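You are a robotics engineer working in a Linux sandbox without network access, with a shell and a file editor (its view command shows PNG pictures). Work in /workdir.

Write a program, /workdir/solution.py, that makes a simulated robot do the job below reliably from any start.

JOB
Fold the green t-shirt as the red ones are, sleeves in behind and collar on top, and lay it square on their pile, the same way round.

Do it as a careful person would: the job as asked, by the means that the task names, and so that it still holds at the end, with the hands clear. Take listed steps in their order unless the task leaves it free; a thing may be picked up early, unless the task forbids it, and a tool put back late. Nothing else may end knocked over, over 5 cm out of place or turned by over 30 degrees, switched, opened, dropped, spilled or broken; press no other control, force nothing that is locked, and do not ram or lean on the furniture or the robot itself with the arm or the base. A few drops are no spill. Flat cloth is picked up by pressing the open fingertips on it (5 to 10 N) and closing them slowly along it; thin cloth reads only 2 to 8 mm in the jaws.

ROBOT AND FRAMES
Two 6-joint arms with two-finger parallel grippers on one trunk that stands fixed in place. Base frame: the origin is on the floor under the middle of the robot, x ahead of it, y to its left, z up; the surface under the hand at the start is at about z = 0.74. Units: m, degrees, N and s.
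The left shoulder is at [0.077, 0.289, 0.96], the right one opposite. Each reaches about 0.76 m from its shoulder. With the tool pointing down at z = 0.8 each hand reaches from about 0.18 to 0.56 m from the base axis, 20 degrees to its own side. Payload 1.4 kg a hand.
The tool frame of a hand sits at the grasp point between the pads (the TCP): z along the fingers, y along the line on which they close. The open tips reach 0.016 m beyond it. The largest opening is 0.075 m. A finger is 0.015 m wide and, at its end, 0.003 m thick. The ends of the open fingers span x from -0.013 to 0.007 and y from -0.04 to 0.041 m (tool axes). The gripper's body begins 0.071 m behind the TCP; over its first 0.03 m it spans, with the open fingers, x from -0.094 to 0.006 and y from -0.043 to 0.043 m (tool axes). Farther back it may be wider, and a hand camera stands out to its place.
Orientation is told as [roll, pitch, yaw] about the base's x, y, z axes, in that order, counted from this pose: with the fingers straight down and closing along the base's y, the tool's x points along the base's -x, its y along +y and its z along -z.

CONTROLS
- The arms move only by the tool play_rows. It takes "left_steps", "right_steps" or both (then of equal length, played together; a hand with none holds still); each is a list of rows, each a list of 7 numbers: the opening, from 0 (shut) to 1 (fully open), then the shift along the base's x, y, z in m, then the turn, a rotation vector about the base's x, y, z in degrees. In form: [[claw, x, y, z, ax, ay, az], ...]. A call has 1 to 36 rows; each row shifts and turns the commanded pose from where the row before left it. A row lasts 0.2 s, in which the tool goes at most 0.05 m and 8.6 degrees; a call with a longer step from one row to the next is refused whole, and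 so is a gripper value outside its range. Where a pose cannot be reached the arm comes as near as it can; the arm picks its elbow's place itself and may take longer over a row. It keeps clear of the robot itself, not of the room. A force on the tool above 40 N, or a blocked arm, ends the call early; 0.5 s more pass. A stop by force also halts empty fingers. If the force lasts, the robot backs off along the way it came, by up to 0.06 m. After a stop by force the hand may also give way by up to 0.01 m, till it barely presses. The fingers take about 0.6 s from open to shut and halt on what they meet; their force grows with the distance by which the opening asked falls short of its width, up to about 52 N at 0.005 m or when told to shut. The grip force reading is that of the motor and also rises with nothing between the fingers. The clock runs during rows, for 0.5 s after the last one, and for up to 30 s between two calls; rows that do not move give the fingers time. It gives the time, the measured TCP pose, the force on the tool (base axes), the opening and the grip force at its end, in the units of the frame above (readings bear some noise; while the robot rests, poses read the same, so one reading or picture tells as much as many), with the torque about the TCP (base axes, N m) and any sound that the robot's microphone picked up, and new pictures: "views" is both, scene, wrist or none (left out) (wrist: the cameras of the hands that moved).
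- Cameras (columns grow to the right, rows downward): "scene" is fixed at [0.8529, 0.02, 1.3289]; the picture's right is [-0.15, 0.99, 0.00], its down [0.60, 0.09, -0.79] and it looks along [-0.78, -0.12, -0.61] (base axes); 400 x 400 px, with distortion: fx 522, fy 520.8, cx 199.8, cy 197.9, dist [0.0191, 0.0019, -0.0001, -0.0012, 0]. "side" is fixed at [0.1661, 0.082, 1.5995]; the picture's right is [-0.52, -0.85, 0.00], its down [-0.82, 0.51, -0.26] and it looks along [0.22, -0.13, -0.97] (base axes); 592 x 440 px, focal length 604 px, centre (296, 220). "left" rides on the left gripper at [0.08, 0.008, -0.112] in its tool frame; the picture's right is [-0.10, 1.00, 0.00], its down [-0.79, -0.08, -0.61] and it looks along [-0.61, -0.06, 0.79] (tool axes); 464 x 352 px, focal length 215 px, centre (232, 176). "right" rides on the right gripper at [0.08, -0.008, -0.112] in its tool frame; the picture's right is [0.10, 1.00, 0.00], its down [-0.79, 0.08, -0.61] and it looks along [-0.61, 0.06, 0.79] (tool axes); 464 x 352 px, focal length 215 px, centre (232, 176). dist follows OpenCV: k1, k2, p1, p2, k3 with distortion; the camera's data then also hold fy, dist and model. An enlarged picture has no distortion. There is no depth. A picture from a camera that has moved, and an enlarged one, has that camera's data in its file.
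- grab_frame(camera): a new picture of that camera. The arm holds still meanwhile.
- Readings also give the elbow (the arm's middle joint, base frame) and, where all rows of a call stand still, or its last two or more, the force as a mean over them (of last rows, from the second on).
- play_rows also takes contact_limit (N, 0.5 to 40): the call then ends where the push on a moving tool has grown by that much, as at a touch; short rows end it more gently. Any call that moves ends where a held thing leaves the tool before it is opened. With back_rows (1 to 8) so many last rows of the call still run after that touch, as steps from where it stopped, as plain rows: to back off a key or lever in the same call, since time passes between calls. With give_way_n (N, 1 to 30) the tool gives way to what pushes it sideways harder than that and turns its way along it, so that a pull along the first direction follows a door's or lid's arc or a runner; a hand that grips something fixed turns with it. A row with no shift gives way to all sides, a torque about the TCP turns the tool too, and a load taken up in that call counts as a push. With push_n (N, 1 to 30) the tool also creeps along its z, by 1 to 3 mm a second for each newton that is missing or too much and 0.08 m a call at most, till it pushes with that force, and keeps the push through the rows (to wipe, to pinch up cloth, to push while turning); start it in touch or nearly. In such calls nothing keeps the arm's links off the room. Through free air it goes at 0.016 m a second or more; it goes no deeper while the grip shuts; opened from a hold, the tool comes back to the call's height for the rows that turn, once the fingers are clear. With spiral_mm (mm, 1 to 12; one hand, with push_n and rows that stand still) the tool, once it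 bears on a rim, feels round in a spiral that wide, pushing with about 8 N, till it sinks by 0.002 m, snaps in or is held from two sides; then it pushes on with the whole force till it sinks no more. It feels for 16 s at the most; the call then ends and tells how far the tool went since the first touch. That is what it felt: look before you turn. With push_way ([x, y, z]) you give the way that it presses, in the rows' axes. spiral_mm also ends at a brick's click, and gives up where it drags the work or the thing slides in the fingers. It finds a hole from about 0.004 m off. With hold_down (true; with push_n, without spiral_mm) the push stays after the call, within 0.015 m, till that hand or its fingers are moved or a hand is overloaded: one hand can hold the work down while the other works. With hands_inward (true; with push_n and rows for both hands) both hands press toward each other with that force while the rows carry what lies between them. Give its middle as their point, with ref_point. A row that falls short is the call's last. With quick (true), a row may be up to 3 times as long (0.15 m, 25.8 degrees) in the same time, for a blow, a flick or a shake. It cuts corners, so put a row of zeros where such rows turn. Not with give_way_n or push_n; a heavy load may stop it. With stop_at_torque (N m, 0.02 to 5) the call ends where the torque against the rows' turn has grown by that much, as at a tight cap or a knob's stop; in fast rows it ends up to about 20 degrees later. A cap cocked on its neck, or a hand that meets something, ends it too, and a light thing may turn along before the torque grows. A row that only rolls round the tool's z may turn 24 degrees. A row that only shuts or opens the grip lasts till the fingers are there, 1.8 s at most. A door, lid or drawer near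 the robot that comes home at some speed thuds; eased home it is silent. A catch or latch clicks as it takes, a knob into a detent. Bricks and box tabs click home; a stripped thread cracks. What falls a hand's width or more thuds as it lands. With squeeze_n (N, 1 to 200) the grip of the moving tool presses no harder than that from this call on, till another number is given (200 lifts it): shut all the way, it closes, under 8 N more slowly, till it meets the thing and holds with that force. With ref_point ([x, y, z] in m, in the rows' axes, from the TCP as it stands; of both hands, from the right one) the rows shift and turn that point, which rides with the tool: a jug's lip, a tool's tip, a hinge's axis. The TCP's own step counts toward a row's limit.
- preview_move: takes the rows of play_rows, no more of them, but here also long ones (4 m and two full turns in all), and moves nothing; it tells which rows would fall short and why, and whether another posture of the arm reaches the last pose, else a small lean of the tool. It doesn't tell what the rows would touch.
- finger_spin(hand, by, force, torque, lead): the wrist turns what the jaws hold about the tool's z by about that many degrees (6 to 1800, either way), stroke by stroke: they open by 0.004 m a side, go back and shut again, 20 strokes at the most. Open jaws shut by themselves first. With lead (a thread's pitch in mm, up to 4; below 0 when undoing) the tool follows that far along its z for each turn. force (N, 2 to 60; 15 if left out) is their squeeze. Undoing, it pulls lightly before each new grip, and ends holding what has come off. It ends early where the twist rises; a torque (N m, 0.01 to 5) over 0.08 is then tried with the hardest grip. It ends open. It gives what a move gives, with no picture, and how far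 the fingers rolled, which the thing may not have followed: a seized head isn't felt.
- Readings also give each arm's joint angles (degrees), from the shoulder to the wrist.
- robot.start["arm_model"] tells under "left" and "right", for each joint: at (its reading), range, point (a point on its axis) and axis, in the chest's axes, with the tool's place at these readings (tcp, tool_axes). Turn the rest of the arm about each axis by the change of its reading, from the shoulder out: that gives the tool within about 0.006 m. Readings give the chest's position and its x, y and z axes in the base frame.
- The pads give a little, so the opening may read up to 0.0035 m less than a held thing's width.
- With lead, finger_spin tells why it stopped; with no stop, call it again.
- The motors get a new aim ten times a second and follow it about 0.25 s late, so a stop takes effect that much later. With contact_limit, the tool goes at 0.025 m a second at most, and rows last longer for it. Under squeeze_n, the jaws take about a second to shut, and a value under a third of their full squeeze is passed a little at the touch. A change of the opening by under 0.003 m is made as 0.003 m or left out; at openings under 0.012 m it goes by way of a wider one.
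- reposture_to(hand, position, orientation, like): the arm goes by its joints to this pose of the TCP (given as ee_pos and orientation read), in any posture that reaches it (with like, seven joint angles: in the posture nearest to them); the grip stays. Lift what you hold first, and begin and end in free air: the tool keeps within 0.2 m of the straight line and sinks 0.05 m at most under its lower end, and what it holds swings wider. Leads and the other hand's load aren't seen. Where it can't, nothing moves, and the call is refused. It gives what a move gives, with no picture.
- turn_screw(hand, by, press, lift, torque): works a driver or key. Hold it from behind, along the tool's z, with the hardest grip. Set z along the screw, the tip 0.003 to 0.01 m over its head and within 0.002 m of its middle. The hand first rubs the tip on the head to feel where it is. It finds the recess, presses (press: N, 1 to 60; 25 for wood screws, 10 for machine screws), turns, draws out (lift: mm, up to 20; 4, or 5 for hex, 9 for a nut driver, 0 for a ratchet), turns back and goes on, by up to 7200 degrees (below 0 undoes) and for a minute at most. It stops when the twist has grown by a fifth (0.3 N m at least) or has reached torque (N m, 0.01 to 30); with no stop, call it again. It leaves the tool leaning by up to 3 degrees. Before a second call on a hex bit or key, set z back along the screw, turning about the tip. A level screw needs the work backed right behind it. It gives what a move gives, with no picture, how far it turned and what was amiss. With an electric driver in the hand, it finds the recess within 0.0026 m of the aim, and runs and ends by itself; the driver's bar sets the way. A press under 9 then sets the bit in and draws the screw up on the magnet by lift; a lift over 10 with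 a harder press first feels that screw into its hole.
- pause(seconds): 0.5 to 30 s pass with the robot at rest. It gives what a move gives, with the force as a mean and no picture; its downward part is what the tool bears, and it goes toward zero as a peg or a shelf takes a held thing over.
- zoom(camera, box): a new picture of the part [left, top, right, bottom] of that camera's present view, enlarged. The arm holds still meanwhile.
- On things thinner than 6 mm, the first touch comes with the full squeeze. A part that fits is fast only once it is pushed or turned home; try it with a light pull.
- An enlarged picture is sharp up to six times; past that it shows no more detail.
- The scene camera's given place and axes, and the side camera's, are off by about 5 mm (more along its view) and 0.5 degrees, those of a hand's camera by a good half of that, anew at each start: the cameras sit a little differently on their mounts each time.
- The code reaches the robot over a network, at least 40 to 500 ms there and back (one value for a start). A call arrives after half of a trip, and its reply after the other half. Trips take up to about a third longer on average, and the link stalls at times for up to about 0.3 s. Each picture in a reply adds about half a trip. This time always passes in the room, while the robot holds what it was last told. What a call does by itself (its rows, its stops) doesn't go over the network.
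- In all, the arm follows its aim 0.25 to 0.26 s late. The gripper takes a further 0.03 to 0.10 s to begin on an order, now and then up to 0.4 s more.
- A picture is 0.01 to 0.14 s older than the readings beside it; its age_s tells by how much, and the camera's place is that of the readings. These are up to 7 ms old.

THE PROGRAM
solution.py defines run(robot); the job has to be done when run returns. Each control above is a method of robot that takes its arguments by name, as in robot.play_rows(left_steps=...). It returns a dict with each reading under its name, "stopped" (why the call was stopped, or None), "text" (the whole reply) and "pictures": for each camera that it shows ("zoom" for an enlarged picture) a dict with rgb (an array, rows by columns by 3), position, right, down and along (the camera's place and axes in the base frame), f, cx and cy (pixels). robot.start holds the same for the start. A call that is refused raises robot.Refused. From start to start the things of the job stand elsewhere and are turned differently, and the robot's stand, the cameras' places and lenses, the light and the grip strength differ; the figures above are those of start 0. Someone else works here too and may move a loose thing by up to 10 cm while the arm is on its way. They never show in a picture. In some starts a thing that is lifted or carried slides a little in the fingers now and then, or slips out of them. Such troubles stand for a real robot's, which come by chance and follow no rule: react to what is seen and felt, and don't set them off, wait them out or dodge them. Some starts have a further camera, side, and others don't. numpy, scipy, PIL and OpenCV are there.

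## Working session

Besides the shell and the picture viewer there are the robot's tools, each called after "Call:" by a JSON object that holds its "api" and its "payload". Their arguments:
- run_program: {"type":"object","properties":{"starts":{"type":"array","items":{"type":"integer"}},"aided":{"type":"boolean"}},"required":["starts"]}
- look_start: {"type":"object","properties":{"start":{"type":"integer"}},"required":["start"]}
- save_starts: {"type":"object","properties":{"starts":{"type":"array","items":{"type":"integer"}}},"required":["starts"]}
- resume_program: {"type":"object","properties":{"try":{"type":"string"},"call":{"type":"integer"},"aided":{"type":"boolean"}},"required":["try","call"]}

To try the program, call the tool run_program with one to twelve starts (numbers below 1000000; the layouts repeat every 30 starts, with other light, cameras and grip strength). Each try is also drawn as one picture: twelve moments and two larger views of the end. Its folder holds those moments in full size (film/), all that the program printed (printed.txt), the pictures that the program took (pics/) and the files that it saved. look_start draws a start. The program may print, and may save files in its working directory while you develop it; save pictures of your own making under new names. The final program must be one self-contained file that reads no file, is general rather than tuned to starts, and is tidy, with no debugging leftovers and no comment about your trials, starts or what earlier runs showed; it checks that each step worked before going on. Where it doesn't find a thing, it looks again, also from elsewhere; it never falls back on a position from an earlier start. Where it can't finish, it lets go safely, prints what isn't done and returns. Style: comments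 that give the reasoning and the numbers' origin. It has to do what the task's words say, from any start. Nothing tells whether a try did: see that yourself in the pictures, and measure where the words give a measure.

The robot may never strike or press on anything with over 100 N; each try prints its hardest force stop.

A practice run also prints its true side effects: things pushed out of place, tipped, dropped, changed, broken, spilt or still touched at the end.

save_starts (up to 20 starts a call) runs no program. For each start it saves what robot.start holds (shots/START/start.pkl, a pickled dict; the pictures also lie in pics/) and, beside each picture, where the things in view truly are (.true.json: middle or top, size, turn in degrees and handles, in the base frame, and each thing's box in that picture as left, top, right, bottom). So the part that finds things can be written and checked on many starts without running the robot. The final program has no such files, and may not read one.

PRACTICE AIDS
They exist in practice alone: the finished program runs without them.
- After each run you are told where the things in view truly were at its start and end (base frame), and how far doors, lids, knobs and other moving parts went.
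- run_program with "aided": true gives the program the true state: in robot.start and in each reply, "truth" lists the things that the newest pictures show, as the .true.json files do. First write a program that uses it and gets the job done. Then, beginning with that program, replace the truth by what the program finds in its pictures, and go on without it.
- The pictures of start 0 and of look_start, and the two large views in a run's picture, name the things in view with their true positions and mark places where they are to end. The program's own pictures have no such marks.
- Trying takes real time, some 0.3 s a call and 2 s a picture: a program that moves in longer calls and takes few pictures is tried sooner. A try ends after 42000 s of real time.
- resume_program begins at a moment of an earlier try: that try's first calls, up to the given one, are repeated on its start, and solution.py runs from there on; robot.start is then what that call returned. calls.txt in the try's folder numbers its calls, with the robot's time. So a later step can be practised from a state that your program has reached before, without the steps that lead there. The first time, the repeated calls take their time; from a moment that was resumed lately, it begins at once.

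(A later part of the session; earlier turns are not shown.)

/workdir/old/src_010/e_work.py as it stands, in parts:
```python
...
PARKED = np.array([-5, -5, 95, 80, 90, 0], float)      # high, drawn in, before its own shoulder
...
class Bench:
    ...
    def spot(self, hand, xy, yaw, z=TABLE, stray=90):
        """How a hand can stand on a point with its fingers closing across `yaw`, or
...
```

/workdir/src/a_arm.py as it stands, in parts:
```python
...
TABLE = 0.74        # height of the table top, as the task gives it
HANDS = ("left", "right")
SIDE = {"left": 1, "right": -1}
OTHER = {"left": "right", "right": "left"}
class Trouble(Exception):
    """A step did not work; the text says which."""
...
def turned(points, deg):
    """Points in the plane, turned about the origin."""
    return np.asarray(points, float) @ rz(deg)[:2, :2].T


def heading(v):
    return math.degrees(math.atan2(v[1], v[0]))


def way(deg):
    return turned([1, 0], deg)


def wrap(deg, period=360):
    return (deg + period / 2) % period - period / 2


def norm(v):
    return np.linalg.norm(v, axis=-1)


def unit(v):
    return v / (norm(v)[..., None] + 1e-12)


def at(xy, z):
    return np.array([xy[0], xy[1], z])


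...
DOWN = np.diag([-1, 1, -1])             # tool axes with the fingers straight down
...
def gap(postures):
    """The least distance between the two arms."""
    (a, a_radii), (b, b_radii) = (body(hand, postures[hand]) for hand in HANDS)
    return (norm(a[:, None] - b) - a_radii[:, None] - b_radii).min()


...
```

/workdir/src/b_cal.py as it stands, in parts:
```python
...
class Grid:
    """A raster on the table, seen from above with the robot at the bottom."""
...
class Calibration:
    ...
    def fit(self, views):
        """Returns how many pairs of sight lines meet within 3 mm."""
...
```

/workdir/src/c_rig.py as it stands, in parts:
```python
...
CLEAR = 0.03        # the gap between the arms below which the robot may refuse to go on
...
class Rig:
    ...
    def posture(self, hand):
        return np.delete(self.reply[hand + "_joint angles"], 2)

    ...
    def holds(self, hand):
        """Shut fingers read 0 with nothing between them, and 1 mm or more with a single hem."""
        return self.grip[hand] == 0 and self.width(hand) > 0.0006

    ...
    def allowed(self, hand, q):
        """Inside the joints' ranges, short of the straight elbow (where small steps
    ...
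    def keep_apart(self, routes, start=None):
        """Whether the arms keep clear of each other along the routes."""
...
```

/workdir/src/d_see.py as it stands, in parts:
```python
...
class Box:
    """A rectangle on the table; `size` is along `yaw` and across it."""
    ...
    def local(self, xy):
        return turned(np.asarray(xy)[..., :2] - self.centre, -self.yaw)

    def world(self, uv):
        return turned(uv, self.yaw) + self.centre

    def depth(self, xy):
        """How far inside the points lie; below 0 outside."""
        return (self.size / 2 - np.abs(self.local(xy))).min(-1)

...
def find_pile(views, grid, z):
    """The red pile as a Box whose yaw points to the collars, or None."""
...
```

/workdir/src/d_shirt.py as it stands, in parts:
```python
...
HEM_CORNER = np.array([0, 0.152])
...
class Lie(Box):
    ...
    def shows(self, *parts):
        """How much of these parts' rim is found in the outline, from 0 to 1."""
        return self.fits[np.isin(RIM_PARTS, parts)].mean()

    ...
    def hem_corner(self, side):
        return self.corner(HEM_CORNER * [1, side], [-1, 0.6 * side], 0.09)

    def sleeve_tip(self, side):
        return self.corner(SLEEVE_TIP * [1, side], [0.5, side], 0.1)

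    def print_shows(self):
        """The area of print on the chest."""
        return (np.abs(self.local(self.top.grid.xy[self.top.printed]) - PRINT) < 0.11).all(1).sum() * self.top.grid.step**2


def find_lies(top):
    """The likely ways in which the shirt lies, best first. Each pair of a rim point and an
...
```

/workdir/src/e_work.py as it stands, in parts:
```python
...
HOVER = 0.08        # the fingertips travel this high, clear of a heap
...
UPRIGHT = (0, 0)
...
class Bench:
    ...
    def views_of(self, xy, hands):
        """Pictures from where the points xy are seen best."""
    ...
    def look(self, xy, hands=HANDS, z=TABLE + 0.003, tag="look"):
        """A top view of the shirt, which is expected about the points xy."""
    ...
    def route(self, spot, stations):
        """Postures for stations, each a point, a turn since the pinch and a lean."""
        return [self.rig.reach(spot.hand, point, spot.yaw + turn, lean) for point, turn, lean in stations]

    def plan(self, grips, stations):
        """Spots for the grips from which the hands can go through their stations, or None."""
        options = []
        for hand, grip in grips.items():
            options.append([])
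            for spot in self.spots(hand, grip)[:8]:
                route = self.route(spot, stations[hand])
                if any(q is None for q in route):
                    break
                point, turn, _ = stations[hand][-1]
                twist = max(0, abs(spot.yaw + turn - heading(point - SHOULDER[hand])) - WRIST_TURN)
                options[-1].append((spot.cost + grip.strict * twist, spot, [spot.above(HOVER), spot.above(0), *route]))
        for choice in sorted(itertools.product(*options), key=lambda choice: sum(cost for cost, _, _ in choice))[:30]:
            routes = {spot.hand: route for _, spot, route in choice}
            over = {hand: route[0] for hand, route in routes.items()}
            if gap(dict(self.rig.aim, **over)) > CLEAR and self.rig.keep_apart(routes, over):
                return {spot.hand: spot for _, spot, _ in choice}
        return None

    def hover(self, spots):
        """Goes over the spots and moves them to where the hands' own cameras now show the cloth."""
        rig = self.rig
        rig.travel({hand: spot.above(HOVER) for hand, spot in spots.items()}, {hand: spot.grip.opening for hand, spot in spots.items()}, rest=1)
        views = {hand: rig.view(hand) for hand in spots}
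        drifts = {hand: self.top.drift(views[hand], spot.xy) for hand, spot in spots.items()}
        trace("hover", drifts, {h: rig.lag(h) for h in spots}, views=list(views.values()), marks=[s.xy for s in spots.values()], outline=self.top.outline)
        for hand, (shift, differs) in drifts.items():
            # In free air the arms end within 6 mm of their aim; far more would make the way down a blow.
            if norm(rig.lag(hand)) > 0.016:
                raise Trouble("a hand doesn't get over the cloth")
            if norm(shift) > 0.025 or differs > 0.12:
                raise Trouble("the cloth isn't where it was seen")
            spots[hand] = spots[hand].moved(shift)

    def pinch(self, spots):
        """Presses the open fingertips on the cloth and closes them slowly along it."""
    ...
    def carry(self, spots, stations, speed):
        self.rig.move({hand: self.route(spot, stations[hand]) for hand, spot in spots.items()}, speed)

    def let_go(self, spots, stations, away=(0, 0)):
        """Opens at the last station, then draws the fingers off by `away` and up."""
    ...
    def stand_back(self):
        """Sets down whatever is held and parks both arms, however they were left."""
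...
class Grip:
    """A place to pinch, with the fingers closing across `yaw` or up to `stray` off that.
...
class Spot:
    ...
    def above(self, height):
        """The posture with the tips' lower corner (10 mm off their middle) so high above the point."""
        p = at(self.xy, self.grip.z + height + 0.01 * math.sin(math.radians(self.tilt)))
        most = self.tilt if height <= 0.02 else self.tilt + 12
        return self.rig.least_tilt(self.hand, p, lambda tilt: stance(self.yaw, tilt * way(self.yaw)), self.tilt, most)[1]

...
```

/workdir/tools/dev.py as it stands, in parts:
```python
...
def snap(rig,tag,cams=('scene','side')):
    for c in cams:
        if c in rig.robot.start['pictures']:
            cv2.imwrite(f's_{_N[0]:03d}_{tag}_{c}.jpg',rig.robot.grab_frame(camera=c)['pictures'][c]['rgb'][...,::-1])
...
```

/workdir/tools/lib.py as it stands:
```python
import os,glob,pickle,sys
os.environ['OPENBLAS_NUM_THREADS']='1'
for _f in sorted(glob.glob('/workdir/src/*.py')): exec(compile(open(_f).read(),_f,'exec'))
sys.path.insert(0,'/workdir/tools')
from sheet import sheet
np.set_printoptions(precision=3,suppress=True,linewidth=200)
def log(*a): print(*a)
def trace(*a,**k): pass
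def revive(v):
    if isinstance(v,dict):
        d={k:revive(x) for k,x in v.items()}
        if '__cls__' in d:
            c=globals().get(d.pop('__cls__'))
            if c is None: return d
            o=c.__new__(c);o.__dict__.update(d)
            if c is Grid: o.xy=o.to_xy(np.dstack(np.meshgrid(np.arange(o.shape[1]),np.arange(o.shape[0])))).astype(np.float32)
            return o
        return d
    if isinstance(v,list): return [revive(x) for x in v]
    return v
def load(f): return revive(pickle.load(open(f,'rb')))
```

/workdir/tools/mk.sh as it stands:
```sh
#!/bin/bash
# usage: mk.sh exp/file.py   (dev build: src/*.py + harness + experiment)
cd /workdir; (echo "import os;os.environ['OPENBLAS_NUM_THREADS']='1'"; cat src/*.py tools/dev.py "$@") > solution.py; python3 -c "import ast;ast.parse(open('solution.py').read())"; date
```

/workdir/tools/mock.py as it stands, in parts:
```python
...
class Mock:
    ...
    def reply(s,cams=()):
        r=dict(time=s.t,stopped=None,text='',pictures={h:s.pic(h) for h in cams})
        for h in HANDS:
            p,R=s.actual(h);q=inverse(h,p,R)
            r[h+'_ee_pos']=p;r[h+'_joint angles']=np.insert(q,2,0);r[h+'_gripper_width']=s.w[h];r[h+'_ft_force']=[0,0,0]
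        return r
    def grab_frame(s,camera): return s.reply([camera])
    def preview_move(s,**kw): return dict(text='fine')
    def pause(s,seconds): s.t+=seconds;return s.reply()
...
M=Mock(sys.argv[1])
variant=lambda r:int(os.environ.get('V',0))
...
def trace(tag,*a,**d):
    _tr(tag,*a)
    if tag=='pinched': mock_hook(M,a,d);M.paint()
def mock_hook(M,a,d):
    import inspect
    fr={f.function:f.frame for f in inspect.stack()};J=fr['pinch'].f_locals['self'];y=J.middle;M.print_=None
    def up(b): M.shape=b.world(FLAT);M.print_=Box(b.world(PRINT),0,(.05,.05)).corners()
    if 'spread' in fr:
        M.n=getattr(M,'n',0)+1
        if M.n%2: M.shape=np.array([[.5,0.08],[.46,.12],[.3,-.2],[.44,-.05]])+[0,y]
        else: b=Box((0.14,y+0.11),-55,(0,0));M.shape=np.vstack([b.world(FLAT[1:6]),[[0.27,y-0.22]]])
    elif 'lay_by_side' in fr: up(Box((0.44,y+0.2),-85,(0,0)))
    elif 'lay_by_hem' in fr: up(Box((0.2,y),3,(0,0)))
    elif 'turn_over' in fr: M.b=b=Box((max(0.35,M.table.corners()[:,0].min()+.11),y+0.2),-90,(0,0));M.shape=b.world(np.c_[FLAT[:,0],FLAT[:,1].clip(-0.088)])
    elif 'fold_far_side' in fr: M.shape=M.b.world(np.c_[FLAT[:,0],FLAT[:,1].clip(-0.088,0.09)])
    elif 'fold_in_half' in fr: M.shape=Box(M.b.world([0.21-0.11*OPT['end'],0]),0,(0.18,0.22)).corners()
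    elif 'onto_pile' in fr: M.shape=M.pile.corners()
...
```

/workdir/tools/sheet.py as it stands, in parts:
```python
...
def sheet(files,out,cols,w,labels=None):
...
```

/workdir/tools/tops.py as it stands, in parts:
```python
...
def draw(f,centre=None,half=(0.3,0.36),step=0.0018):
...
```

View /workdir/v/a.png

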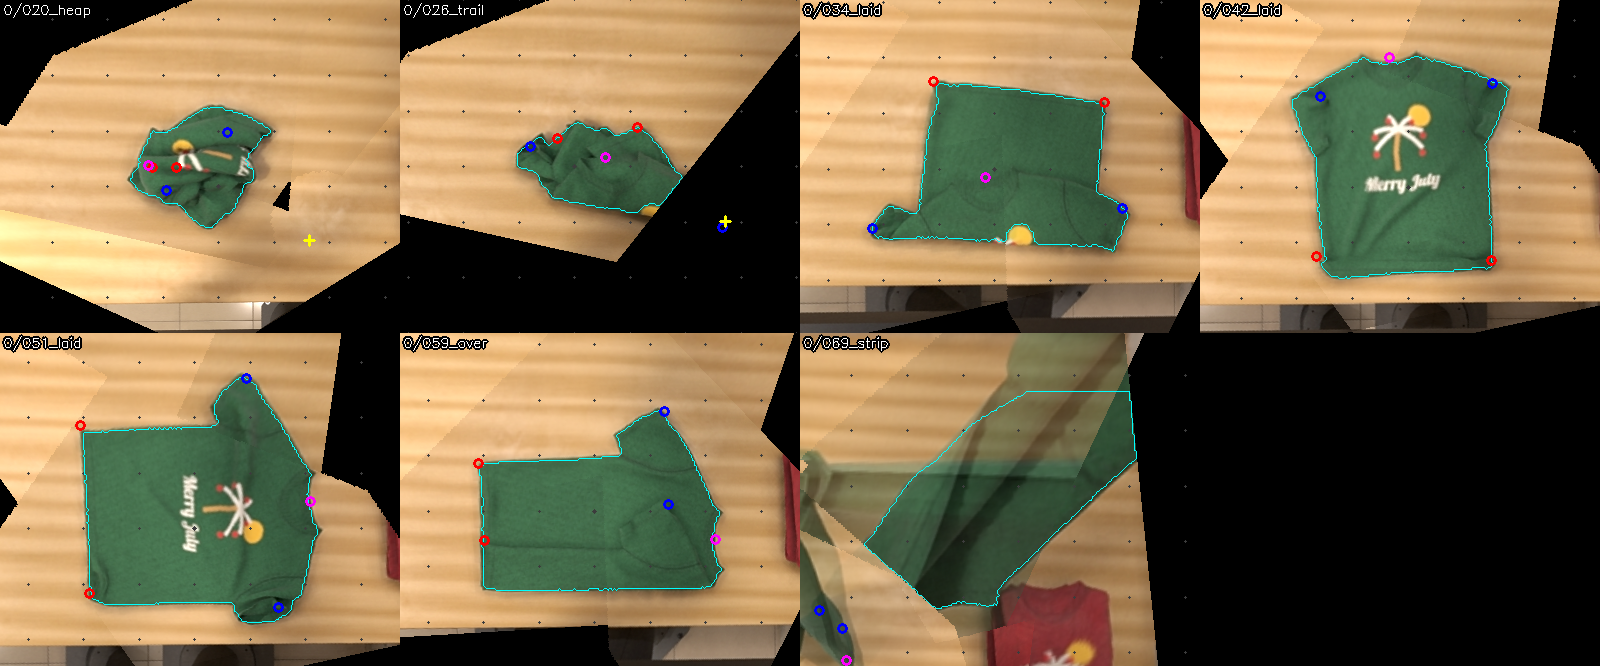

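```bash
cd /workdir && cat > /tmp/t5.py <<'E'
exec(open('/workdir/tools/tops.py').read().split("if __name__")[0])
ims=[];names=[]
for s in (27,28,14):
    f=glob.glob(f'/workdir/runs/012_start{s}/tr_*_room.pkl')[0]
    ims.append(draw(f,(0.5,0.05),(0.45,0.55),0.0025));names.append(str(s))
for s in (27,2,4):
    for c in ('side','scene'):
        p=f'/workdir/shots/{s}/pics/000_{c}.png'
        if os.path.exists(p): ims.append(cv2.imread(p));names.append(f'{s}{c}');break
sheet(ims,'/workdir/v/a.png',3,520,names)
E
python3 /tmp/t5.py; ls shots/27 shots/27/pics
```

```text
shots/27:
pics
start.pkl

shots/27/pics:
000_left.json
000_left.png
000_left.true.json
000_right.json
000_right.png
000_right.true.json
000_scene.json
000_scene.png
000_scene.true.json
000_side.json
000_side.png
000_side.true.json
```

View /workdir/v/a.png

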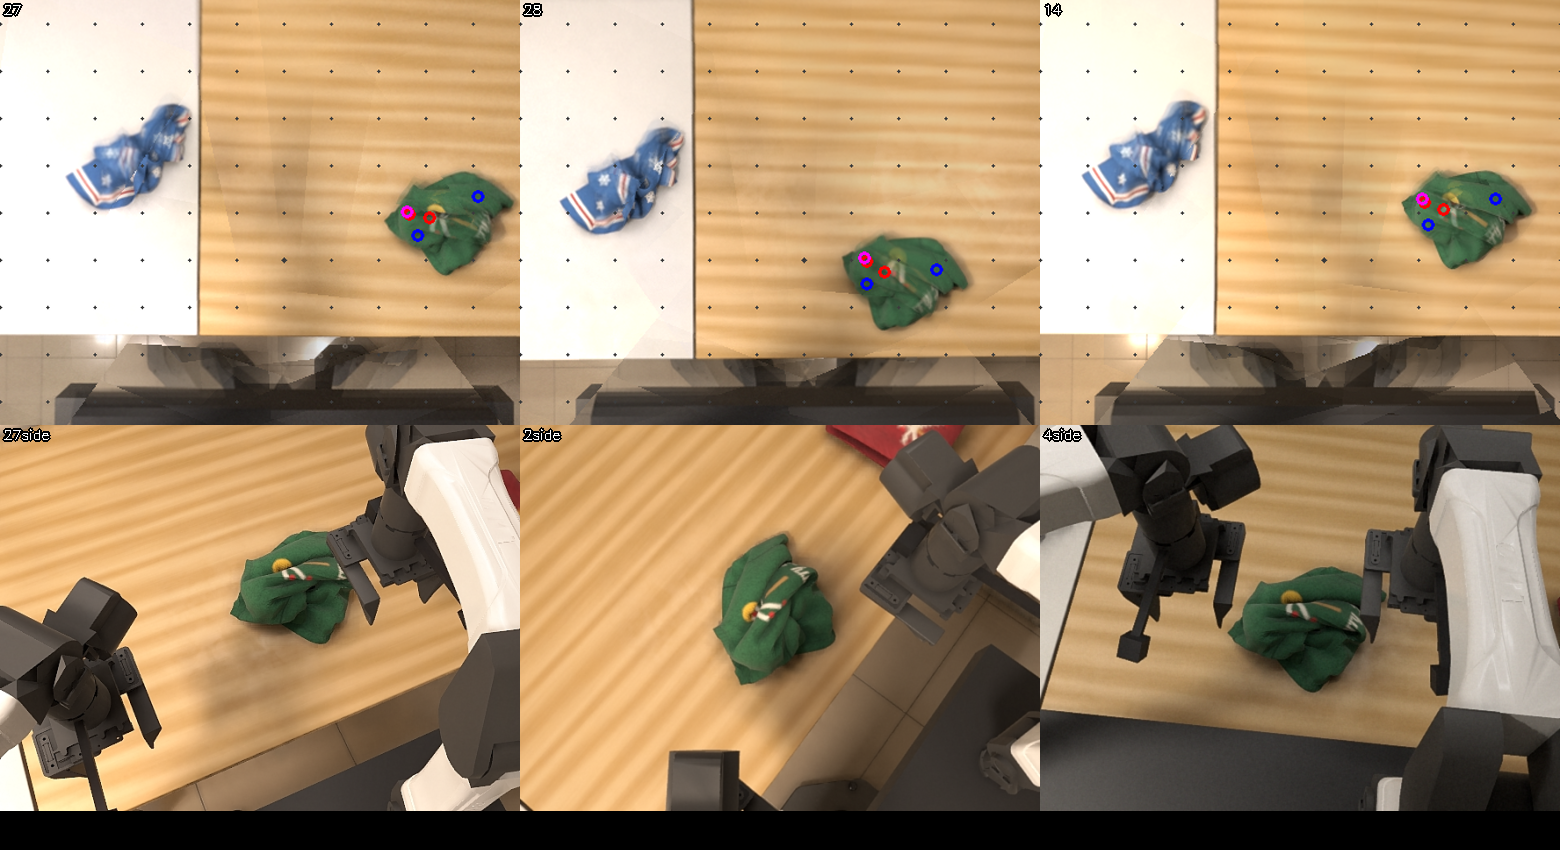

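```bash
cd /workdir && cat > src/f_job.py <<'E'


# ---------------------------------------------------------------- the job

INSET = 0.015       # a corner is pinched this far inside its tip
FOLD_LINE = 0.088   # the side folds lie this far from the middle
OPT = {}


def area(box, step=0.06):
    """Points all over a Box."""
    u, v = (np.linspace(-side / 2, side / 2, int(side / step) + 2) for side in box.size)
    return box.world(np.dstack(np.meshgrid(u, v)).reshape(-1, 2))


class Lane(Box):
    """The ground for a lay. The held edge ends at `centre`, with the cloth toward `yaw` from it.
    The cloth hangs `drop` from the hands, the right one `lead` ahead of the left along the cloth."""

    def __init__(self, centre, yaw, drop, lead=0):
        super().__init__(centre, yaw, (0, 0))
        self.drop, self.lead, self.run = drop, lead, drop + 0.06

    def stations(self, points, span):
        """From the points up to the top, and from there down, for hands `span` apart."""
        start, across = (points["left"] + points["right"]) / 2, points["left"] - points["right"]
        turn = wrap(self.yaw + 90 - heading(across))
        peak, high = self.world([self.run, 0]), self.drop + 0.035
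        width = math.sqrt(max(span**2 - self.lead**2, 0.01))
        up, down = {}, {}
        for hand, side in SIDE.items():
            def station(centre, z, share, width, slope):
                along, rise = way(slope)
                ahead = -side * self.lead / 2 * share * at(-along * way(self.yaw), rise)
                point = at(centre + side * width / 2 * way(self.yaw + 90 - turn * (1 - share)), TABLE + z) + ahead
                return point, turn * share, UPRIGHT
            up[hand] = [(at(points[hand], TABLE + 0.06), 0, UPRIGHT),
                        station(start + 0.25 * (peak - start), 0.17, 0.4, min(norm(across), width), 90),
                        station(start + 0.65 * (peak - start), 0.1 + 0.55 * high, 0.85, width - 0.03, 90),
                        station(peak, high, 1, width + 0.015, 90)]
            down[hand] = [station(self.world([self.run * (1 - gone), 0]), 0.009 + (high - 0.009) * left, 1, width + more, slope)
                          for gone, left, more, slope in ((0.05, 0.88, 0.012, 90), (0.25, 0.66, 0.012, 75), (0.5, 0.42, 0.012, 55),
                                                          (0.75, 0.2, 0.008, 35), (0.9, 0.06, 0.003, 15), (1, 0, -0.002, 0))]
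        return up, down

    def shorten(self, rig, points, span):
        """Takes as much off the run as the arms are too short for."""
        while self.run > 0.2 and any(rig.reach(hand, up[-1][0], self.yaw) is None for wide in (span, span + 0.06)
                                     for hand, up in self.stations(points, wide)[0].items()):
            self.run -= 0.01
        self.run -= 0.01 * (self.run < self.drop + 0.06)


class Job(Bench):
    def __init__(self, robot):
        super().__init__(robot)
        self.lay_out()

    def lay_out(self):
        corners = self.table.corners()
        self.front, self.end = corners[:, 0].min(), corners[:, 1].max()
        self.middle = float(np.clip(0, self.pile.centre[1] + 0.42, self.end - 0.26))
        self.field = Box((0.47, self.middle), 0, (0.5, 0.52))
        self.history = []

    def corner_grip(self, tip):
        inward, _ = self.top.inward(tip)
        return Grip(tip + INSET * inward, heading(inward))

    def lay(self, spots, points, span, lane):
        """Lifts the held cloth, draws it taut and lays it toward the robot, so that the table drags it flat."""
        rig = self.rig
        up, down = lane.stations(points, span)
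        self.carry(spots, up, 0.3)
        for _ in range(6):
            told, got = (norm(rig.tip("left", q["left"]) - rig.tip("right", q["right"]))
                         for q in (rig.aim, {hand: rig.posture(hand) for hand in HANDS}))
            trace("stretch", round(told, 3), round(got, 3), [float(rig.width(h)) for h in HANDS])
            span += 0.03
            wider = {hand: way[-1:] for hand, way in lane.stations(points, span)[0].items()}
            if told - got > 0.02 or not all(rig.holds(hand) and self.route(spots[hand], wider[hand])[0] is not None for hand in HANDS):
                break
            self.carry(spots, wider, 0.15)
        taut = lane.stations(points, got)[1]
        if all(q is not None for hand in HANDS for q in self.route(spots[hand], taut[hand])):
            down = taut
        self.carry(spots, down, 0.24)
        self.let_go(spots, down, -0.012 * way(lane.yaw))

    def plan_lay(self, grips, span, lanes):
        points = {hand: grip.xy for hand, grip in grips.items()}
        for lane in lanes:
            lane.shorten(self.rig, points, span)
            up, down = lane.stations(points, span)
            spots = self.plan(grips, {hand: up[hand] + down[hand] for hand in HANDS})
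            if spots:
                return spots, lane
        trace("no plan", points)
        return None, None

    def pinch_and_lay(self, grips, span, lanes):
        spots, lane = self.plan_lay(grips, span, lanes)
        if spots:
            trace("lane", lane.centre, lane.yaw, round(lane.run, 2))
            self.pinch(spots)
            self.lay(spots, {hand: spot.xy for hand, spot in spots.items()}, span, lane)
        return bool(spots)

    def spread(self):
        """Hangs the shirt from its farthest tip, trails it out on the table, takes what hung lowest and lays it down by both."""
        rig, top = self.rig, self.top
        reach = norm(top.rim - top.grid.xy[top.shirt].mean(0))
        tips = [k for k in np.argsort(-reach) if reach[k] >= np.roll(reach, 8 - k)[:17].max()]
        for k, hand in itertools.product(np.roll(tips, 1 - self.history.count("spread")), HANDS[::-1]):
            grip = self.corner_grip(top.rim[k])
            high, end = self.field.world(np.array([[0.05, -0.11], [-0.17, 0.27]]) * [1, SIDE[hand]])
            up = [(at(grip.xy, TABLE + 0.08), 0, UPRIGHT), (at((grip.xy + high) / 2, TABLE + 0.3), 0, UPRIGHT), (at(high, TABLE + 0.53), 0, UPRIGHT)]
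            down = [(at(high + (end - high) * gone, TABLE + z), 0, UPRIGHT) for gone, z in ((0.1, 0.42), (0.25, 0.3), (0.5, 0.21), (0.75, 0.15), (1, 0.1))]
            spots = self.plan({hand: grip}, {hand: up + down})
            if spots:
                break
        else:
            raise Trouble("the shirt lies out of reach")
        other, along = OTHER[hand], unit(end - high)
        self.pinch(spots)
        self.carry(spots, {hand: up}, 0.35)
        self.carry(spots, {hand: down}, 0.3)
        top = self.look(area(Box(end - 0.31 * along, heading(along), (0.38, 0.26))), [other], tag="trail")
        if not rig.holds(hand) or not len(top.rim):
            raise Trouble("the shirt has slipped out")
        low = top.rim[(norm(top.rim - end) * ((top.rim - end) @ along < 0)).argmax()]
        grip, span = self.corner_grip(low), norm(low - end)
        points = {hand: end, other: grip.xy}
        lane = Lane((max(0.27, self.front), self.middle), 0, 0.33)
        lane.shorten(rig, points, span)
        second = self.plan({other: grip}, {other: lane.stations(points, span)[0][other][:1]})
        if not second:
            raise Trouble("the shirt's end lies out of reach")
        self.pinch(second)
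        self.lay({**spots, **second}, points, span, lane)
        return True

    def side_grips(self, hem, tip):
        return {"left": self.corner_grip(hem), "right": self.corner_grip(tip)}

    def side_lanes(self):
        return [Lane((max(0.27, self.front - 0.02) + more, self.middle), 0, 0.42, OPT["lead"]) for more in (0, 0.025)]

    def lay_by_side(self, lie):
        """Lays the shirt across, with its collar to the right, by the sleeve and the hem corner of one side."""
        found = []
        for side, sign in ((1, "+"), (-1, "-")):
            hem, tip = lie.hem_corner(side), lie.sleeve_tip(side)
            if hem is None or tip is None or lie.shows("side" + sign) < 0.3:
                continue
            if lie.shows("sleeve" + sign) + lie.shows("shoulder" + sign, "neck" + sign) > 0.65 and 0.24 < norm(hem - tip) < 0.42:
                # With the collar to the right, side 1 is the far one; brought near, it turns the shirt over.
                flips = side > 0
                face_up = (lie.print_shows() > 0.001) != flips
                sharp = max(self.top.inward(hem)[1], self.top.inward(tip)[1])
                found.append((sharp - face_up, side, hem, tip))
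        for _, side, hem, tip in sorted(found, key=lambda option: option[0]):
            trace("side", side, hem, tip)
            if self.pinch_and_lay(self.side_grips(hem, tip), 0.325, self.side_lanes()):
                return True
        return False

    def hem_lanes(self):
        """The left hand takes the right hem corner next, and can't get at it to the right of y = -0.1.
        Where the table ends too soon for that, the shirt is laid aslant."""
        y = min(0.07, self.end - 0.15)
        yaw = float(np.clip((self.end - y - 0.22) * 250, -18, 0))
        x = max(0.285, self.front + 0.03) - 0.15 * way(yaw)[1]
        return [Lane((x + more, y), yaw, 0.42) for more in (0, 0.025)]

    def lay_by_hem(self, lie):
        corners = [lie.hem_corner(side) for side in (1, -1)]
        if any(p is None for p in corners) or lie.shows("hem+", "hem-") + lie.shows("side+", "side-") < 0.7:
            return False
        return any(self.pinch_and_lay(dict(zip(HANDS, map(self.corner_grip, pair))), 0.275, self.hem_lanes())
                   for pair in sorted((corners, corners[::-1]), key=lambda pair: -pair[0][1]))

    def turn_over(self, lie):
        """Turns the face-up shirt over by one of its fold lines, so that the side beyond falls on its back."""
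        places = {"left": np.array([0.022, FOLD_LINE]), "right": np.array([0.382, FOLD_LINE])}
        fits = {hand: lie.near(place) for hand, place in places.items()}
        points = {hand: fits[hand].world(place) for hand, place in places.items()}
        span = norm(points["left"] - points["right"])
        trace("turn_over?", round(lie.print_shows(), 4), [round(float(f.share), 2) for f in fits.values()], round(span, 3), points)
        if abs(wrap(lie.yaw + 90)) > 30 or lie.print_shows() < 0.001 or min(fit.share for fit in fits.values()) < 0.65 or span < 0.315:
            return False
        line = heading(points["left"] - points["right"])
        grips = {hand: Grip(points[hand], line, 90) for hand in HANDS}
        return self.pinch_and_lay(grips, 0.36, [Lane((max(0.275, self.front + 0.025) + more, self.middle), 0, 0.33) for more in (0, 0.025)])

    def fold(self, grips, ends, rise, z, lean):
        """Carries the pinched edge over an arc to `ends` and lets it go there."""
        chords = {hand: ends[hand] - grip.xy for hand, grip in grips.items()}
        travel = unit(sum(chords.values()))

        def arcs(starts):
            return {hand: [(at(starts[hand].xy + chord * (1 - math.cos(a)) / 2, TABLE + z * min(1, a) + rise * norm(chord) / 2 * math.sin(a)),
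                            0, -travel * lean * max(0, a / math.pi * 1.5 - 0.5)) for a in np.radians([30, 60, 90, 120, 150, 180])]
                    for hand, chord in chords.items()}
        spots = self.plan(grips, arcs(grips))
        if not spots:
            trace("no plan", {h: g.xy for h, g in grips.items()})
            return False
        self.pinch(spots)
        stations = arcs(spots)
        if any(q is None for hand, spot in spots.items() for q in self.route(spot, stations[hand])):
            stations = arcs(grips)
        if OPT.get("film"):
            self.carry(spots, {h: s[:3] for h, s in stations.items()}, 0.14)
            snap(self.rig, "foldmid")
            self.carry(spots, {h: s[3:] for h, s in stations.items()}, 0.14)
        else:
            self.carry(spots, stations, 0.14)
        trace("folded", {h: (self.rig.tip(h), ends[h], float(self.rig.width(h))) for h in spots})
        snap(self.rig, "fold")
        self.let_go(spots, stations, 0.03 * travel)
        return True

    def near_fold(self, lie):
        """The line of the first fold, as a Box with its origin at the hem; None if it isn't there or isn't straight."""
        rim = lie.local(self.top.rim)
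        near = rim[(turned(self.top.normals, -lie.yaw)[:, 1] < -0.9) & (rim[:, 0] > 0.04) & (rim[:, 0] < 0.37) & (rim[:, 1] < 0)]
        if len(near) < 40 or abs(wrap(lie.yaw + 90)) > 30:
            return None
        slope, offset = np.polyfit(*near.T, 1)
        rough = np.std(near[:, 1] - offset - slope * near[:, 0])
        trace("near fold", round(offset, 3), round(offset + 0.4 * slope, 3), "rough", round(rough, 4), "print", round(lie.print_shows(), 4))
        if rough > 0.005 or max(abs(offset + FOLD_LINE), abs(offset + 0.4 * slope + FOLD_LINE)) > 0.03:
            return None
        return Box(lie.world([0, offset]), lie.yaw + math.degrees(math.atan(slope)), (0, 0))

    def fold_far_side(self, lie):
        """Folds the far side and its sleeve onto the back, square to the near fold."""
        edge, tip = self.near_fold(lie), lie.sleeve_tip(1)
        if edge is None or tip is None:
            return False
        hem = lie.near(HEM_CORNER).world(HEM_CORNER + [0.018, -OPT["inset"]])
        grips = {"left": Grip(hem, lie.yaw + OPT["rib"], 90), "right": self.corner_grip(tip)}
        ends = {}
        for hand, grip in grips.items():
            u, v = edge.local(grip.xy)
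            ends[hand] = edge.world([u + 0.004 * -SIDE[hand], 2 * 0.18 - v + 0.012])
        return self.fold(grips, ends, 0.8, 0.012, OPT["lean"])

    def outline_box(self, yaw):
        """The rectangle that the folded shirt fills, turned about `yaw`; None if it has no four sides."""
        top = self.top
        off = wrap(np.degrees(np.arctan2(top.normals[:, 1], top.normals[:, 0])) - yaw, 90)
        turn = off[(np.abs(off[:, None] - off) < 8).sum(1).argmax()]
        for _ in range(3):
            turn = off[np.abs(off - turn) < 12].mean()
        box = Box(top.rim.mean(0), yaw + turn, (0, 0))
        rim, out = box.local(top.rim), turned(top.normals, -box.yaw)
        sides = [[rim[sign * out[:, k] > 0.8, k] for k in (0, 1)] for sign in (-1, 1)]
        if min(len(side) for pair in sides for side in pair) < 8:
            return None
        low, high = (np.array([np.median(side) for side in pair]) for pair in sides)
        box = Box(box.world((low + high) / 2), box.yaw, high - low)
        trace("box", box.centre, round(box.yaw, 1), box.size, "out", round(-box.depth(top.rim).min(), 3), "in", round(box.depth(top.rim).max(), 3))
        return box

    def fold_in_half(self, strip):
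        """Folds the collar's end over to the hem."""
        half = strip.size[0] / 2
        grip = Grip(strip.world([half - OPT["neck"], 0]), strip.yaw + OPT["across"], 15, TABLE + 0.002, OPT["wide"])
        goal = strip.world([OPT["neck"] - half + 0.005, 0])
        return any(self.fold({hand: grip}, {hand: goal}, OPT["rise"], 0.022, OPT["lean2"]) for hand in HANDS[::-1])

    def look_at_pile(self):
        views = self.views_of(area(Box(self.pile.centre, self.pile.yaw, self.pile.size + 0.06)), ["right"])
        pile = find_pile(views, Grid(self.pile.centre, 0.25, 0.002), TABLE + 0.032)
        trace("pile", vars(pile), views=views, outline=pile.corners(), z=TABLE + 0.032)
        self.pile = pile

    def onto_pile(self, bundle):
        """Takes the folded shirt by the middle of its fold and lays it on the pile, collar first."""
        self.look_at_pile()
        pile, length = self.pile, bundle.size[0]
        inset = OPT["carry"]
        grip = Grip(bundle.world([inset - length / 2, 0]), bundle.yaw + 90, 0, TABLE + 0.005, 0.6, strict=5)
        turn = wrap(pile.yaw - bundle.yaw)
        level, radius = TABLE + 0.042 + 0.014, length - inset
        hinge, end = bundle.world([length / 2, 0]), pile.world([inset - length / 2 - 0.004, 0])
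        ahead = way(pile.yaw)
        up = [(at(hinge - way(bundle.yaw) * radius * math.cos(a), TABLE + 0.01 + radius * math.sin(a)), 0, UPRIGHT) for a in np.radians([20, 45, 70])]
        up += [(at(hinge, TABLE + radius + 0.1), 0, UPRIGHT), (at((hinge + end + radius * ahead) / 2, level + radius + 0.06), turn / 2, UPRIGHT),
               (at(end + (radius + 0.02) * ahead, level + radius + 0.04), turn, UPRIGHT)]
        down = [(at(end + ahead * (radius + 0.012) * (1 - math.cos(a)), level + (radius - 0.008) * math.sin(a)), turn, UPRIGHT)
                for a in np.radians([88, 75, 60, 45, 30, 15, 0])]
        spots = self.plan({"right": grip}, {"right": up + down})
        if not spots:
            trace("no plan", grip.xy)
            return False
        self.pinch(spots)
        self.carry(spots, {"right": up[:4]}, 0.18)
        snap(self.rig, "carry", ("scene", "side", "left"))
        self.carry(spots, {"right": up[4:]}, 0.18)
        self.carry(spots, {"right": down}, 0.14)
        trace("carried", self.rig.tip("right"), end, float(self.rig.width("right")))
        self.let_go(spots, {"right": down}, -0.02 * ahead)
        return True

    def attempt(self, name, step, *things):
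        """Tries a step and notes it, unless it turns out not to apply."""
        self.history.append(name)
        if not step(*things):
            self.history.pop()
            return False
        return True

    def advance(self):
        """Looks at the shirt and does the next step. Returns whether the job is done."""
        last = self.history[-1] if self.history else "start"
        if last == "pile":
            self.look(area(Box(self.pile.centre, self.pile.yaw, (0.3, 0.26))), ["right"], z=TABLE + 0.055, tag="end")
            box = self.outline_box(self.pile.yaw)
            trace("end", box and (self.pile.local(box.centre), wrap(box.yaw - self.pile.yaw), box.size))
            return True
        near = max(0.275, self.front + 0.025)
        ground, z = {"start": (Box(self.top.outline.mean(0), 0, (0.3, 0.3)), 0.003),
                     "over": (Box((near + 0.16, self.middle), 0, (0.42, 0.5)), 0.003),
                     "strip": (Box((near + 0.1, self.middle), 0, (0.3, 0.5)), 0.007),
                     "half": (Box((near + 0.1, self.middle + 0.1), 0, (0.3, 0.32)), 0.012)}.get(last, (self.field, 0.003))
        top = self.look(area(ground), z=TABLE + z, tag="after_" + last)
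        if not len(top.rim):
            raise Trouble("the shirt is nowhere to be seen")
        box = self.outline_box(-90) if last in ("strip", "half") else None
        if box and last == "half" and box.size[0] < 0.3:
            return not self.attempt("pile", self.onto_pile, Box(box.centre, box.yaw + 180, box.size))
        if box and box.size[0] > 0.35 and box.size[1] < 0.23:
            return not self.attempt("half", self.fold_in_half, box)
        lie = find_lies(top)[0]
        trace("lie", round(lie.merit, 2), round(lie.yaw), round(top.area, 3))
        steps = [("strip", self.fold_far_side)] * (last in ("over", "strip"))
        steps += [("over", self.turn_over)]
        steps += [("side", self.lay_by_side)] * (self.history[-3:] != ["side"] * 3)
        steps += [("hem", self.lay_by_hem)] * (self.history[-2:] != ["hem"] * 2)
        if not (lie.merit > 0.35 and top.area > 0.05 and any(self.attempt(name, step, lie) for name, step in steps)):
            self.attempt("spread", self.spread)
        return False
E
cat > exp/e9.py <<'E'
@guarded
def run(robot):
    V=variant(robot)
    OPT.update(lead=0.065,inset=(0.010,0.018)[V%2],rib=(0,90)[V//2%2],lean=(45,20)[V//4%2],
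               rise=(0.75,0.5,0.9)[V%3],neck=0.02,across=(90,0)[V//3%2],wide=0.5,lean2=(35,60)[V//6%2],carry=(0.012,0.025)[V%2],film=1)
    J=Job(robot);trace('variant',OPT)
    for n in range(OPT.get('steps',10)):
        try:
            if J.advance(): return
        except Trouble as t:
            trace('TROUBLE',t);snap(J.rig,'trouble');J.stand_back()
E
python3 - <<'E'
import re
p='/workdir/src/e_work.py';s=open(p).read()
s=s.replace('''            routes = {spot.hand: route for _, spot, route in choice}
            over = {hand: route[0] for hand, route in routes.items()}
            if gap(dict(self.rig.aim, **over)) > CLEAR and self.rig.keep_apart(routes, over):
''','''            routes = {spot.hand: route for _, spot, route in choice}
            over = {**self.idle(), **{hand: route[0] for hand, route in routes.items()}}
            if gap(over) > CLEAR and self.rig.keep_apart(routes, over):
''')
s=s.replace('''    def plan(self, grips, stations):''','''    def idle(self):
        """Where each arm waits while the other works: swung aside, unless it holds something."""
        rig = self.rig
        return {hand: rig.aim[hand] if rig.holds(hand) else
                next((q for q in (PARKED - [swing, 0, 0, 0, 0, 0] for swing in (35, 20)) if rig.allowed(hand, q)), PARKED) for hand in HANDS}

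    def plan(self, grips, stations):''')
s=s.replace('''        rig.travel({hand: spot.above(HOVER) for hand, spot in spots.items()}, {hand: spot.grip.opening for hand, spot in spots.items()}, rest=1)
''','''        rig.travel({**self.idle(), **{hand: spot.above(HOVER) for hand, spot in spots.items()}},
                   {hand: spot.grip.opening for hand, spot in spots.items()}, rest=1)
''')
open(p,'w').write(s)
p='/workdir/tools/mock.py';s=open(p).read()
s=s.replace('''    def preview_move(''','''    def reposture_to(s,hand,position,orientation,like):
        s.cmd[hand]=(np.array(position),Rotation.from_euler('xyz',orientation,degrees=True).as_matrix()@DOWN);s.t+=2;return s.reply()
    def preview_move(''')
s=s.replace("up(Box((0.2,y),3,(0,0)))","lane=J.hem_lanes()[0];up(Box(lane.world([-.012,0]),lane.yaw+float(os.environ.get('T',5)),(0,0)))")
s=s.replace("up(Box((0.44,y+0.2),-85,(0,0)))","up(Box((J.side_lanes()[0].centre[0]+.175,y+0.18),-87,(0,0)))")
s=s.replace("0.21-0.11*OPT['end']","0.11").replace("(max(0.35,M.table.corners()[:,0].min()+.11),y+0.2)","(max(0.362,M.table.corners()[:,0].min()+.11),y+0.2)")
open(p,'w').write(s)
E
tools/mk.sh exp/e9.py; for l in 0 2 9 27; do echo == $l; python3 tools/mock.py $l 2>&1 | tail -8; grep '#' /tmp/mock/log.txt | grep -v -e stretch -e hover -e pinched -e variant -e reset | cut -c1-150; done
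```

```text
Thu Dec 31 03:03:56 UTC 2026
== 0
time 153.99999999999997 calls 125 cpu 5.455212179
   # room 1000 {'left': array([0., 0., 0.]), 'right': array([0., 0., 0.])} {'centre': array([ 0.596, -0.08 ]), 'yaw': 0, 'size': array([0.8 , 1.12])} 
   # touch left [0.39  0.318] 0 -1.1102230246251565e-16
   # touch right [ 0.366 -0.234] 0 1.1102230246251565e-16
   # after_start 2 0.0328
   # lie 0.27 155 0.033
   # trail 2 0.0144
   # after_spread 2 0.0546
   # lie 0.5 -55 0.055
   # turn_over? 0.0 [0.42, 0.44] 0.349 {'left': array([0.229, 0.134]), 'right': array([ 0.427, -0.154])}
   # side 1 [0.269 0.186] [ 0.521 -0.03 ]
   # lane [0.27 0.  ] 0 0.48
   # after_side 2 0.14
   # lie 1.52 -87 0.14
   # turn_over? 0.0029 [0.98, 0.98] 0.357 {'left': array([0.531, 0.162]), 'right': array([ 0.551, -0.194])}
   # lane [0.275 0.   ] 0 0.39
   # after_over 2 0.1071
   # lie 0.93 -90 0.107
   # near fold -0.085 -0.085 rough 0.0 print 0.0
   # folded {'left': (array([0.423, 0.189, 0.752]), array([0.421, 0.187]), 0.003), 'right': (array([ 0.343, -0.133,  0.752]), array([ 0.343, -0.133]),
   # after_strip 2 0.0734
   # box [ 0.363 -0.009] -90.0 [0.418 0.174] out 0.006 in 0.015
   # folded {'right': (array([0.361, 0.173, 0.762]), array([0.363, 0.175]), 0.003)}
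   # after_half 2 0.0395
   # box [0.361 0.089] -90.0 [0.219 0.175] out 0.001 in 0.002
   # pile {'centre': array([ 0.404, -0.427]), 'yaw': 0.0, 'size': array([0.216, 0.182])}
   # carried [ 0.303 -0.427  0.796] [ 0.303 -0.427] 0.003
   # end 1 0.0355
   # box [ 0.399 -0.426] -0.1 [0.204 0.168] out 0.002 in 0.002
   # end (array([-0.005,  0.001]), np.float64(-0.068546506313794), array([0.204, 0.168]))
== 2
time 154.39999999999995 calls 128 cpu 5.340971212
   # room 1000 {'left': array([0., 0., 0.]), 'right': array([0., 0., 0.])} {'centre': array([ 0.692, -0.308]), 'yaw': 0, 'size': array([0.8  , 0.984])
   # touch left [0.414 0.054] 0 1.1102230246251565e-16
   # touch right [ 0.678 -0.09 ] 40.0 1.1102230246251565e-16
   # after_start 2 0.0326
   # lie 0.27 65 0.033
   # trail 2 0.0145
   # after_spread 2 0.062
   # lie 0.48 -56 0.062
   # turn_over? 0.0005 [0.41, 0.44] 0.372 {'left': array([0.223, 0.084]), 'right': array([ 0.424, -0.228])}
   # side 1 [0.264 0.131] [ 0.521 -0.105]
   # lane [ 0.272 -0.076] 0 0.48
   # after_side 2 0.1444
   # lie 1.37 -87 0.144
   # turn_over? 0.003 [0.98, 0.98] 0.357 {'left': array([0.534, 0.086]), 'right': array([ 0.552, -0.271])}
   # lane [ 0.317 -0.076] 0 0.39
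   # after_over 2 0.1065
   # lie 0.93 -90 0.106
   # near fold -0.085 -0.085 rough 0.0 print 0.0
   # folded {'left': (array([0.464, 0.111, 0.752]), array([0.464, 0.109]), 0.003), 'right': (array([ 0.385, -0.208,  0.752]), array([ 0.385, -0.208]),
   # after_strip 2 0.0728
   # box [ 0.405 -0.087] -90.0 [0.415 0.174] out 0.005 in 0.014
   # folded {'right': (array([0.405, 0.095, 0.762]), array([0.405, 0.095]), 0.003)}
   # after_half 2 0.0392
   # box [0.403 0.015] -89.8 [0.217 0.175] out 0.002 in 0.002
   # pile {'centre': array([ 0.5 , -0.72]), 'yaw': 0.0, 'size': array([0.22 , 0.184])}
   # carried [ 0.4   -0.72   0.796] [ 0.4  -0.72] 0.003
   # end 1 0.0258
   # box [ 0.501 -0.686] -0.6 [0.204 0.122] out 0.001 in 0.003
   # end (array([0.001, 0.034]), np.float64(-0.5598819136441762), array([0.204, 0.122]))
== 9
time 154.79999999999995 calls 125 cpu 5.031042566
   # room 1000 {'left': array([0., 0., 0.]), 'right': array([0., 0., 0.])} {'centre': array([ 0.544, -0.128]), 'yaw': 0, 'size': array([0.792, 1.12 ])
   # touch left [0.414 0.246] 0 0.0
   # touch right [ 0.51  -0.258] 0 0.0
   # after_start 2 0.0329
   # lie 0.27 154 0.033
   # trail 2 0.0144
   # after_spread 2 0.0546
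   # lie 0.5 -55 0.055
   # turn_over? 0.0 [0.42, 0.44] 0.349 {'left': array([0.229, 0.134]), 'right': array([ 0.427, -0.154])}
   # side 1 [0.269 0.186] [ 0.521 -0.03 ]
   # lane [0.27 0.  ] 0 0.48
   # after_side 2 0.14
   # lie 1.52 -87 0.14
   # turn_over? 0.0029 [0.98, 0.98] 0.357 {'left': array([0.531, 0.162]), 'right': array([ 0.551, -0.194])}
   # lane [0.275 0.   ] 0 0.39
   # after_over 2 0.1071
   # lie 0.93 -90 0.107
   # near fold -0.085 -0.085 rough 0.0 print 0.0
   # folded {'left': (array([0.423, 0.189, 0.752]), array([0.421, 0.187]), 0.003), 'right': (array([ 0.343, -0.133,  0.752]), array([ 0.343, -0.133]),
   # after_strip 2 0.0734
   # box [ 0.363 -0.009] -90.0 [0.418 0.174] out 0.006 in 0.015
   # folded {'right': (array([0.361, 0.173, 0.762]), array([0.363, 0.175]), 0.003)}
   # after_half 2 0.0395
   # box [0.361 0.089] -90.0 [0.219 0.175] out 0.001 in 0.002
   # pile {'centre': array([ 0.358, -0.479]), 'yaw': 0.0, 'size': array([0.216, 0.182])}
   # carried [ 0.257 -0.479  0.796] [ 0.257 -0.479] 0.003
   # end 1 0.0358
   # box [ 0.359 -0.477] -0.3 [0.205 0.169] out 0.002 in 0.003
   # end (array([0.001, 0.002]), np.float64(-0.3382580799605819), array([0.205, 0.169]))
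== 27
time 152.99999999999997 calls 126 cpu 4.281702049
   # room 1000 {'left': array([0., 0., 0.]), 'right': array([0., 0., 0.])} {'centre': array([ 0.644, -0.308]), 'yaw': 0, 'size': array([0.8  , 0.984])
   # touch left [0.39  0.054] 0 0.0
   # touch right [ 0.63  -0.114] 28.0 3.3306690738754696e-16
   # after_start 2 0.0328
   # lie 0.27 155 0.033
   # trail 2 0.0145
   # after_spread 2 0.0545
   # lie 0.5 -55 0.055
   # turn_over? 0.0 [0.42, 0.45] 0.348 {'left': array([0.227, 0.058]), 'right': array([ 0.426, -0.228])}
   # side 1 [0.268 0.111] [ 0.521 -0.105]
   # lane [ 0.27  -0.076] 0 0.48
   # after_side 2 0.1418
   # lie 1.48 -87 0.142
   # turn_over? 0.0029 [0.97, 0.98] 0.358 {'left': array([0.532, 0.086]), 'right': array([ 0.55 , -0.271])}
   # lane [ 0.275 -0.076] 0 0.39
   # after_over 2 0.106
   # lie 0.92 -90 0.106
   # near fold -0.085 -0.084 rough 0.0 print 0.0
   # folded {'left': (array([0.423, 0.108, 0.752]), array([0.421, 0.108]), 0.003), 'right': (array([ 0.343, -0.207,  0.752]), array([ 0.343, -0.207]),
   # after_strip 2 0.0728
   # box [ 0.363 -0.087] -90.1 [0.414 0.174] out 0.006 in 0.015
   # folded {'right': (array([0.363, 0.093, 0.762]), array([0.363, 0.095]), 0.003)}
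   # after_half 2 0.0399
   # box [0.361 0.014] -90.0 [0.22  0.176] out 0.001 in 0.002
   # pile {'centre': array([ 0.458, -0.713]), 'yaw': 0.0, 'size': array([0.216, 0.18 ])}
   # carried [ 0.356 -0.713  0.796] [ 0.356 -0.713] 0.003
   # end 1 0.0278
   # box [ 0.455 -0.683] 0.3 [0.207 0.129] out 0.003 in 0.002
   # end (array([-0.004,  0.03 ]), np.float64(0.27779762838110855), array([0.207, 0.129]))
```

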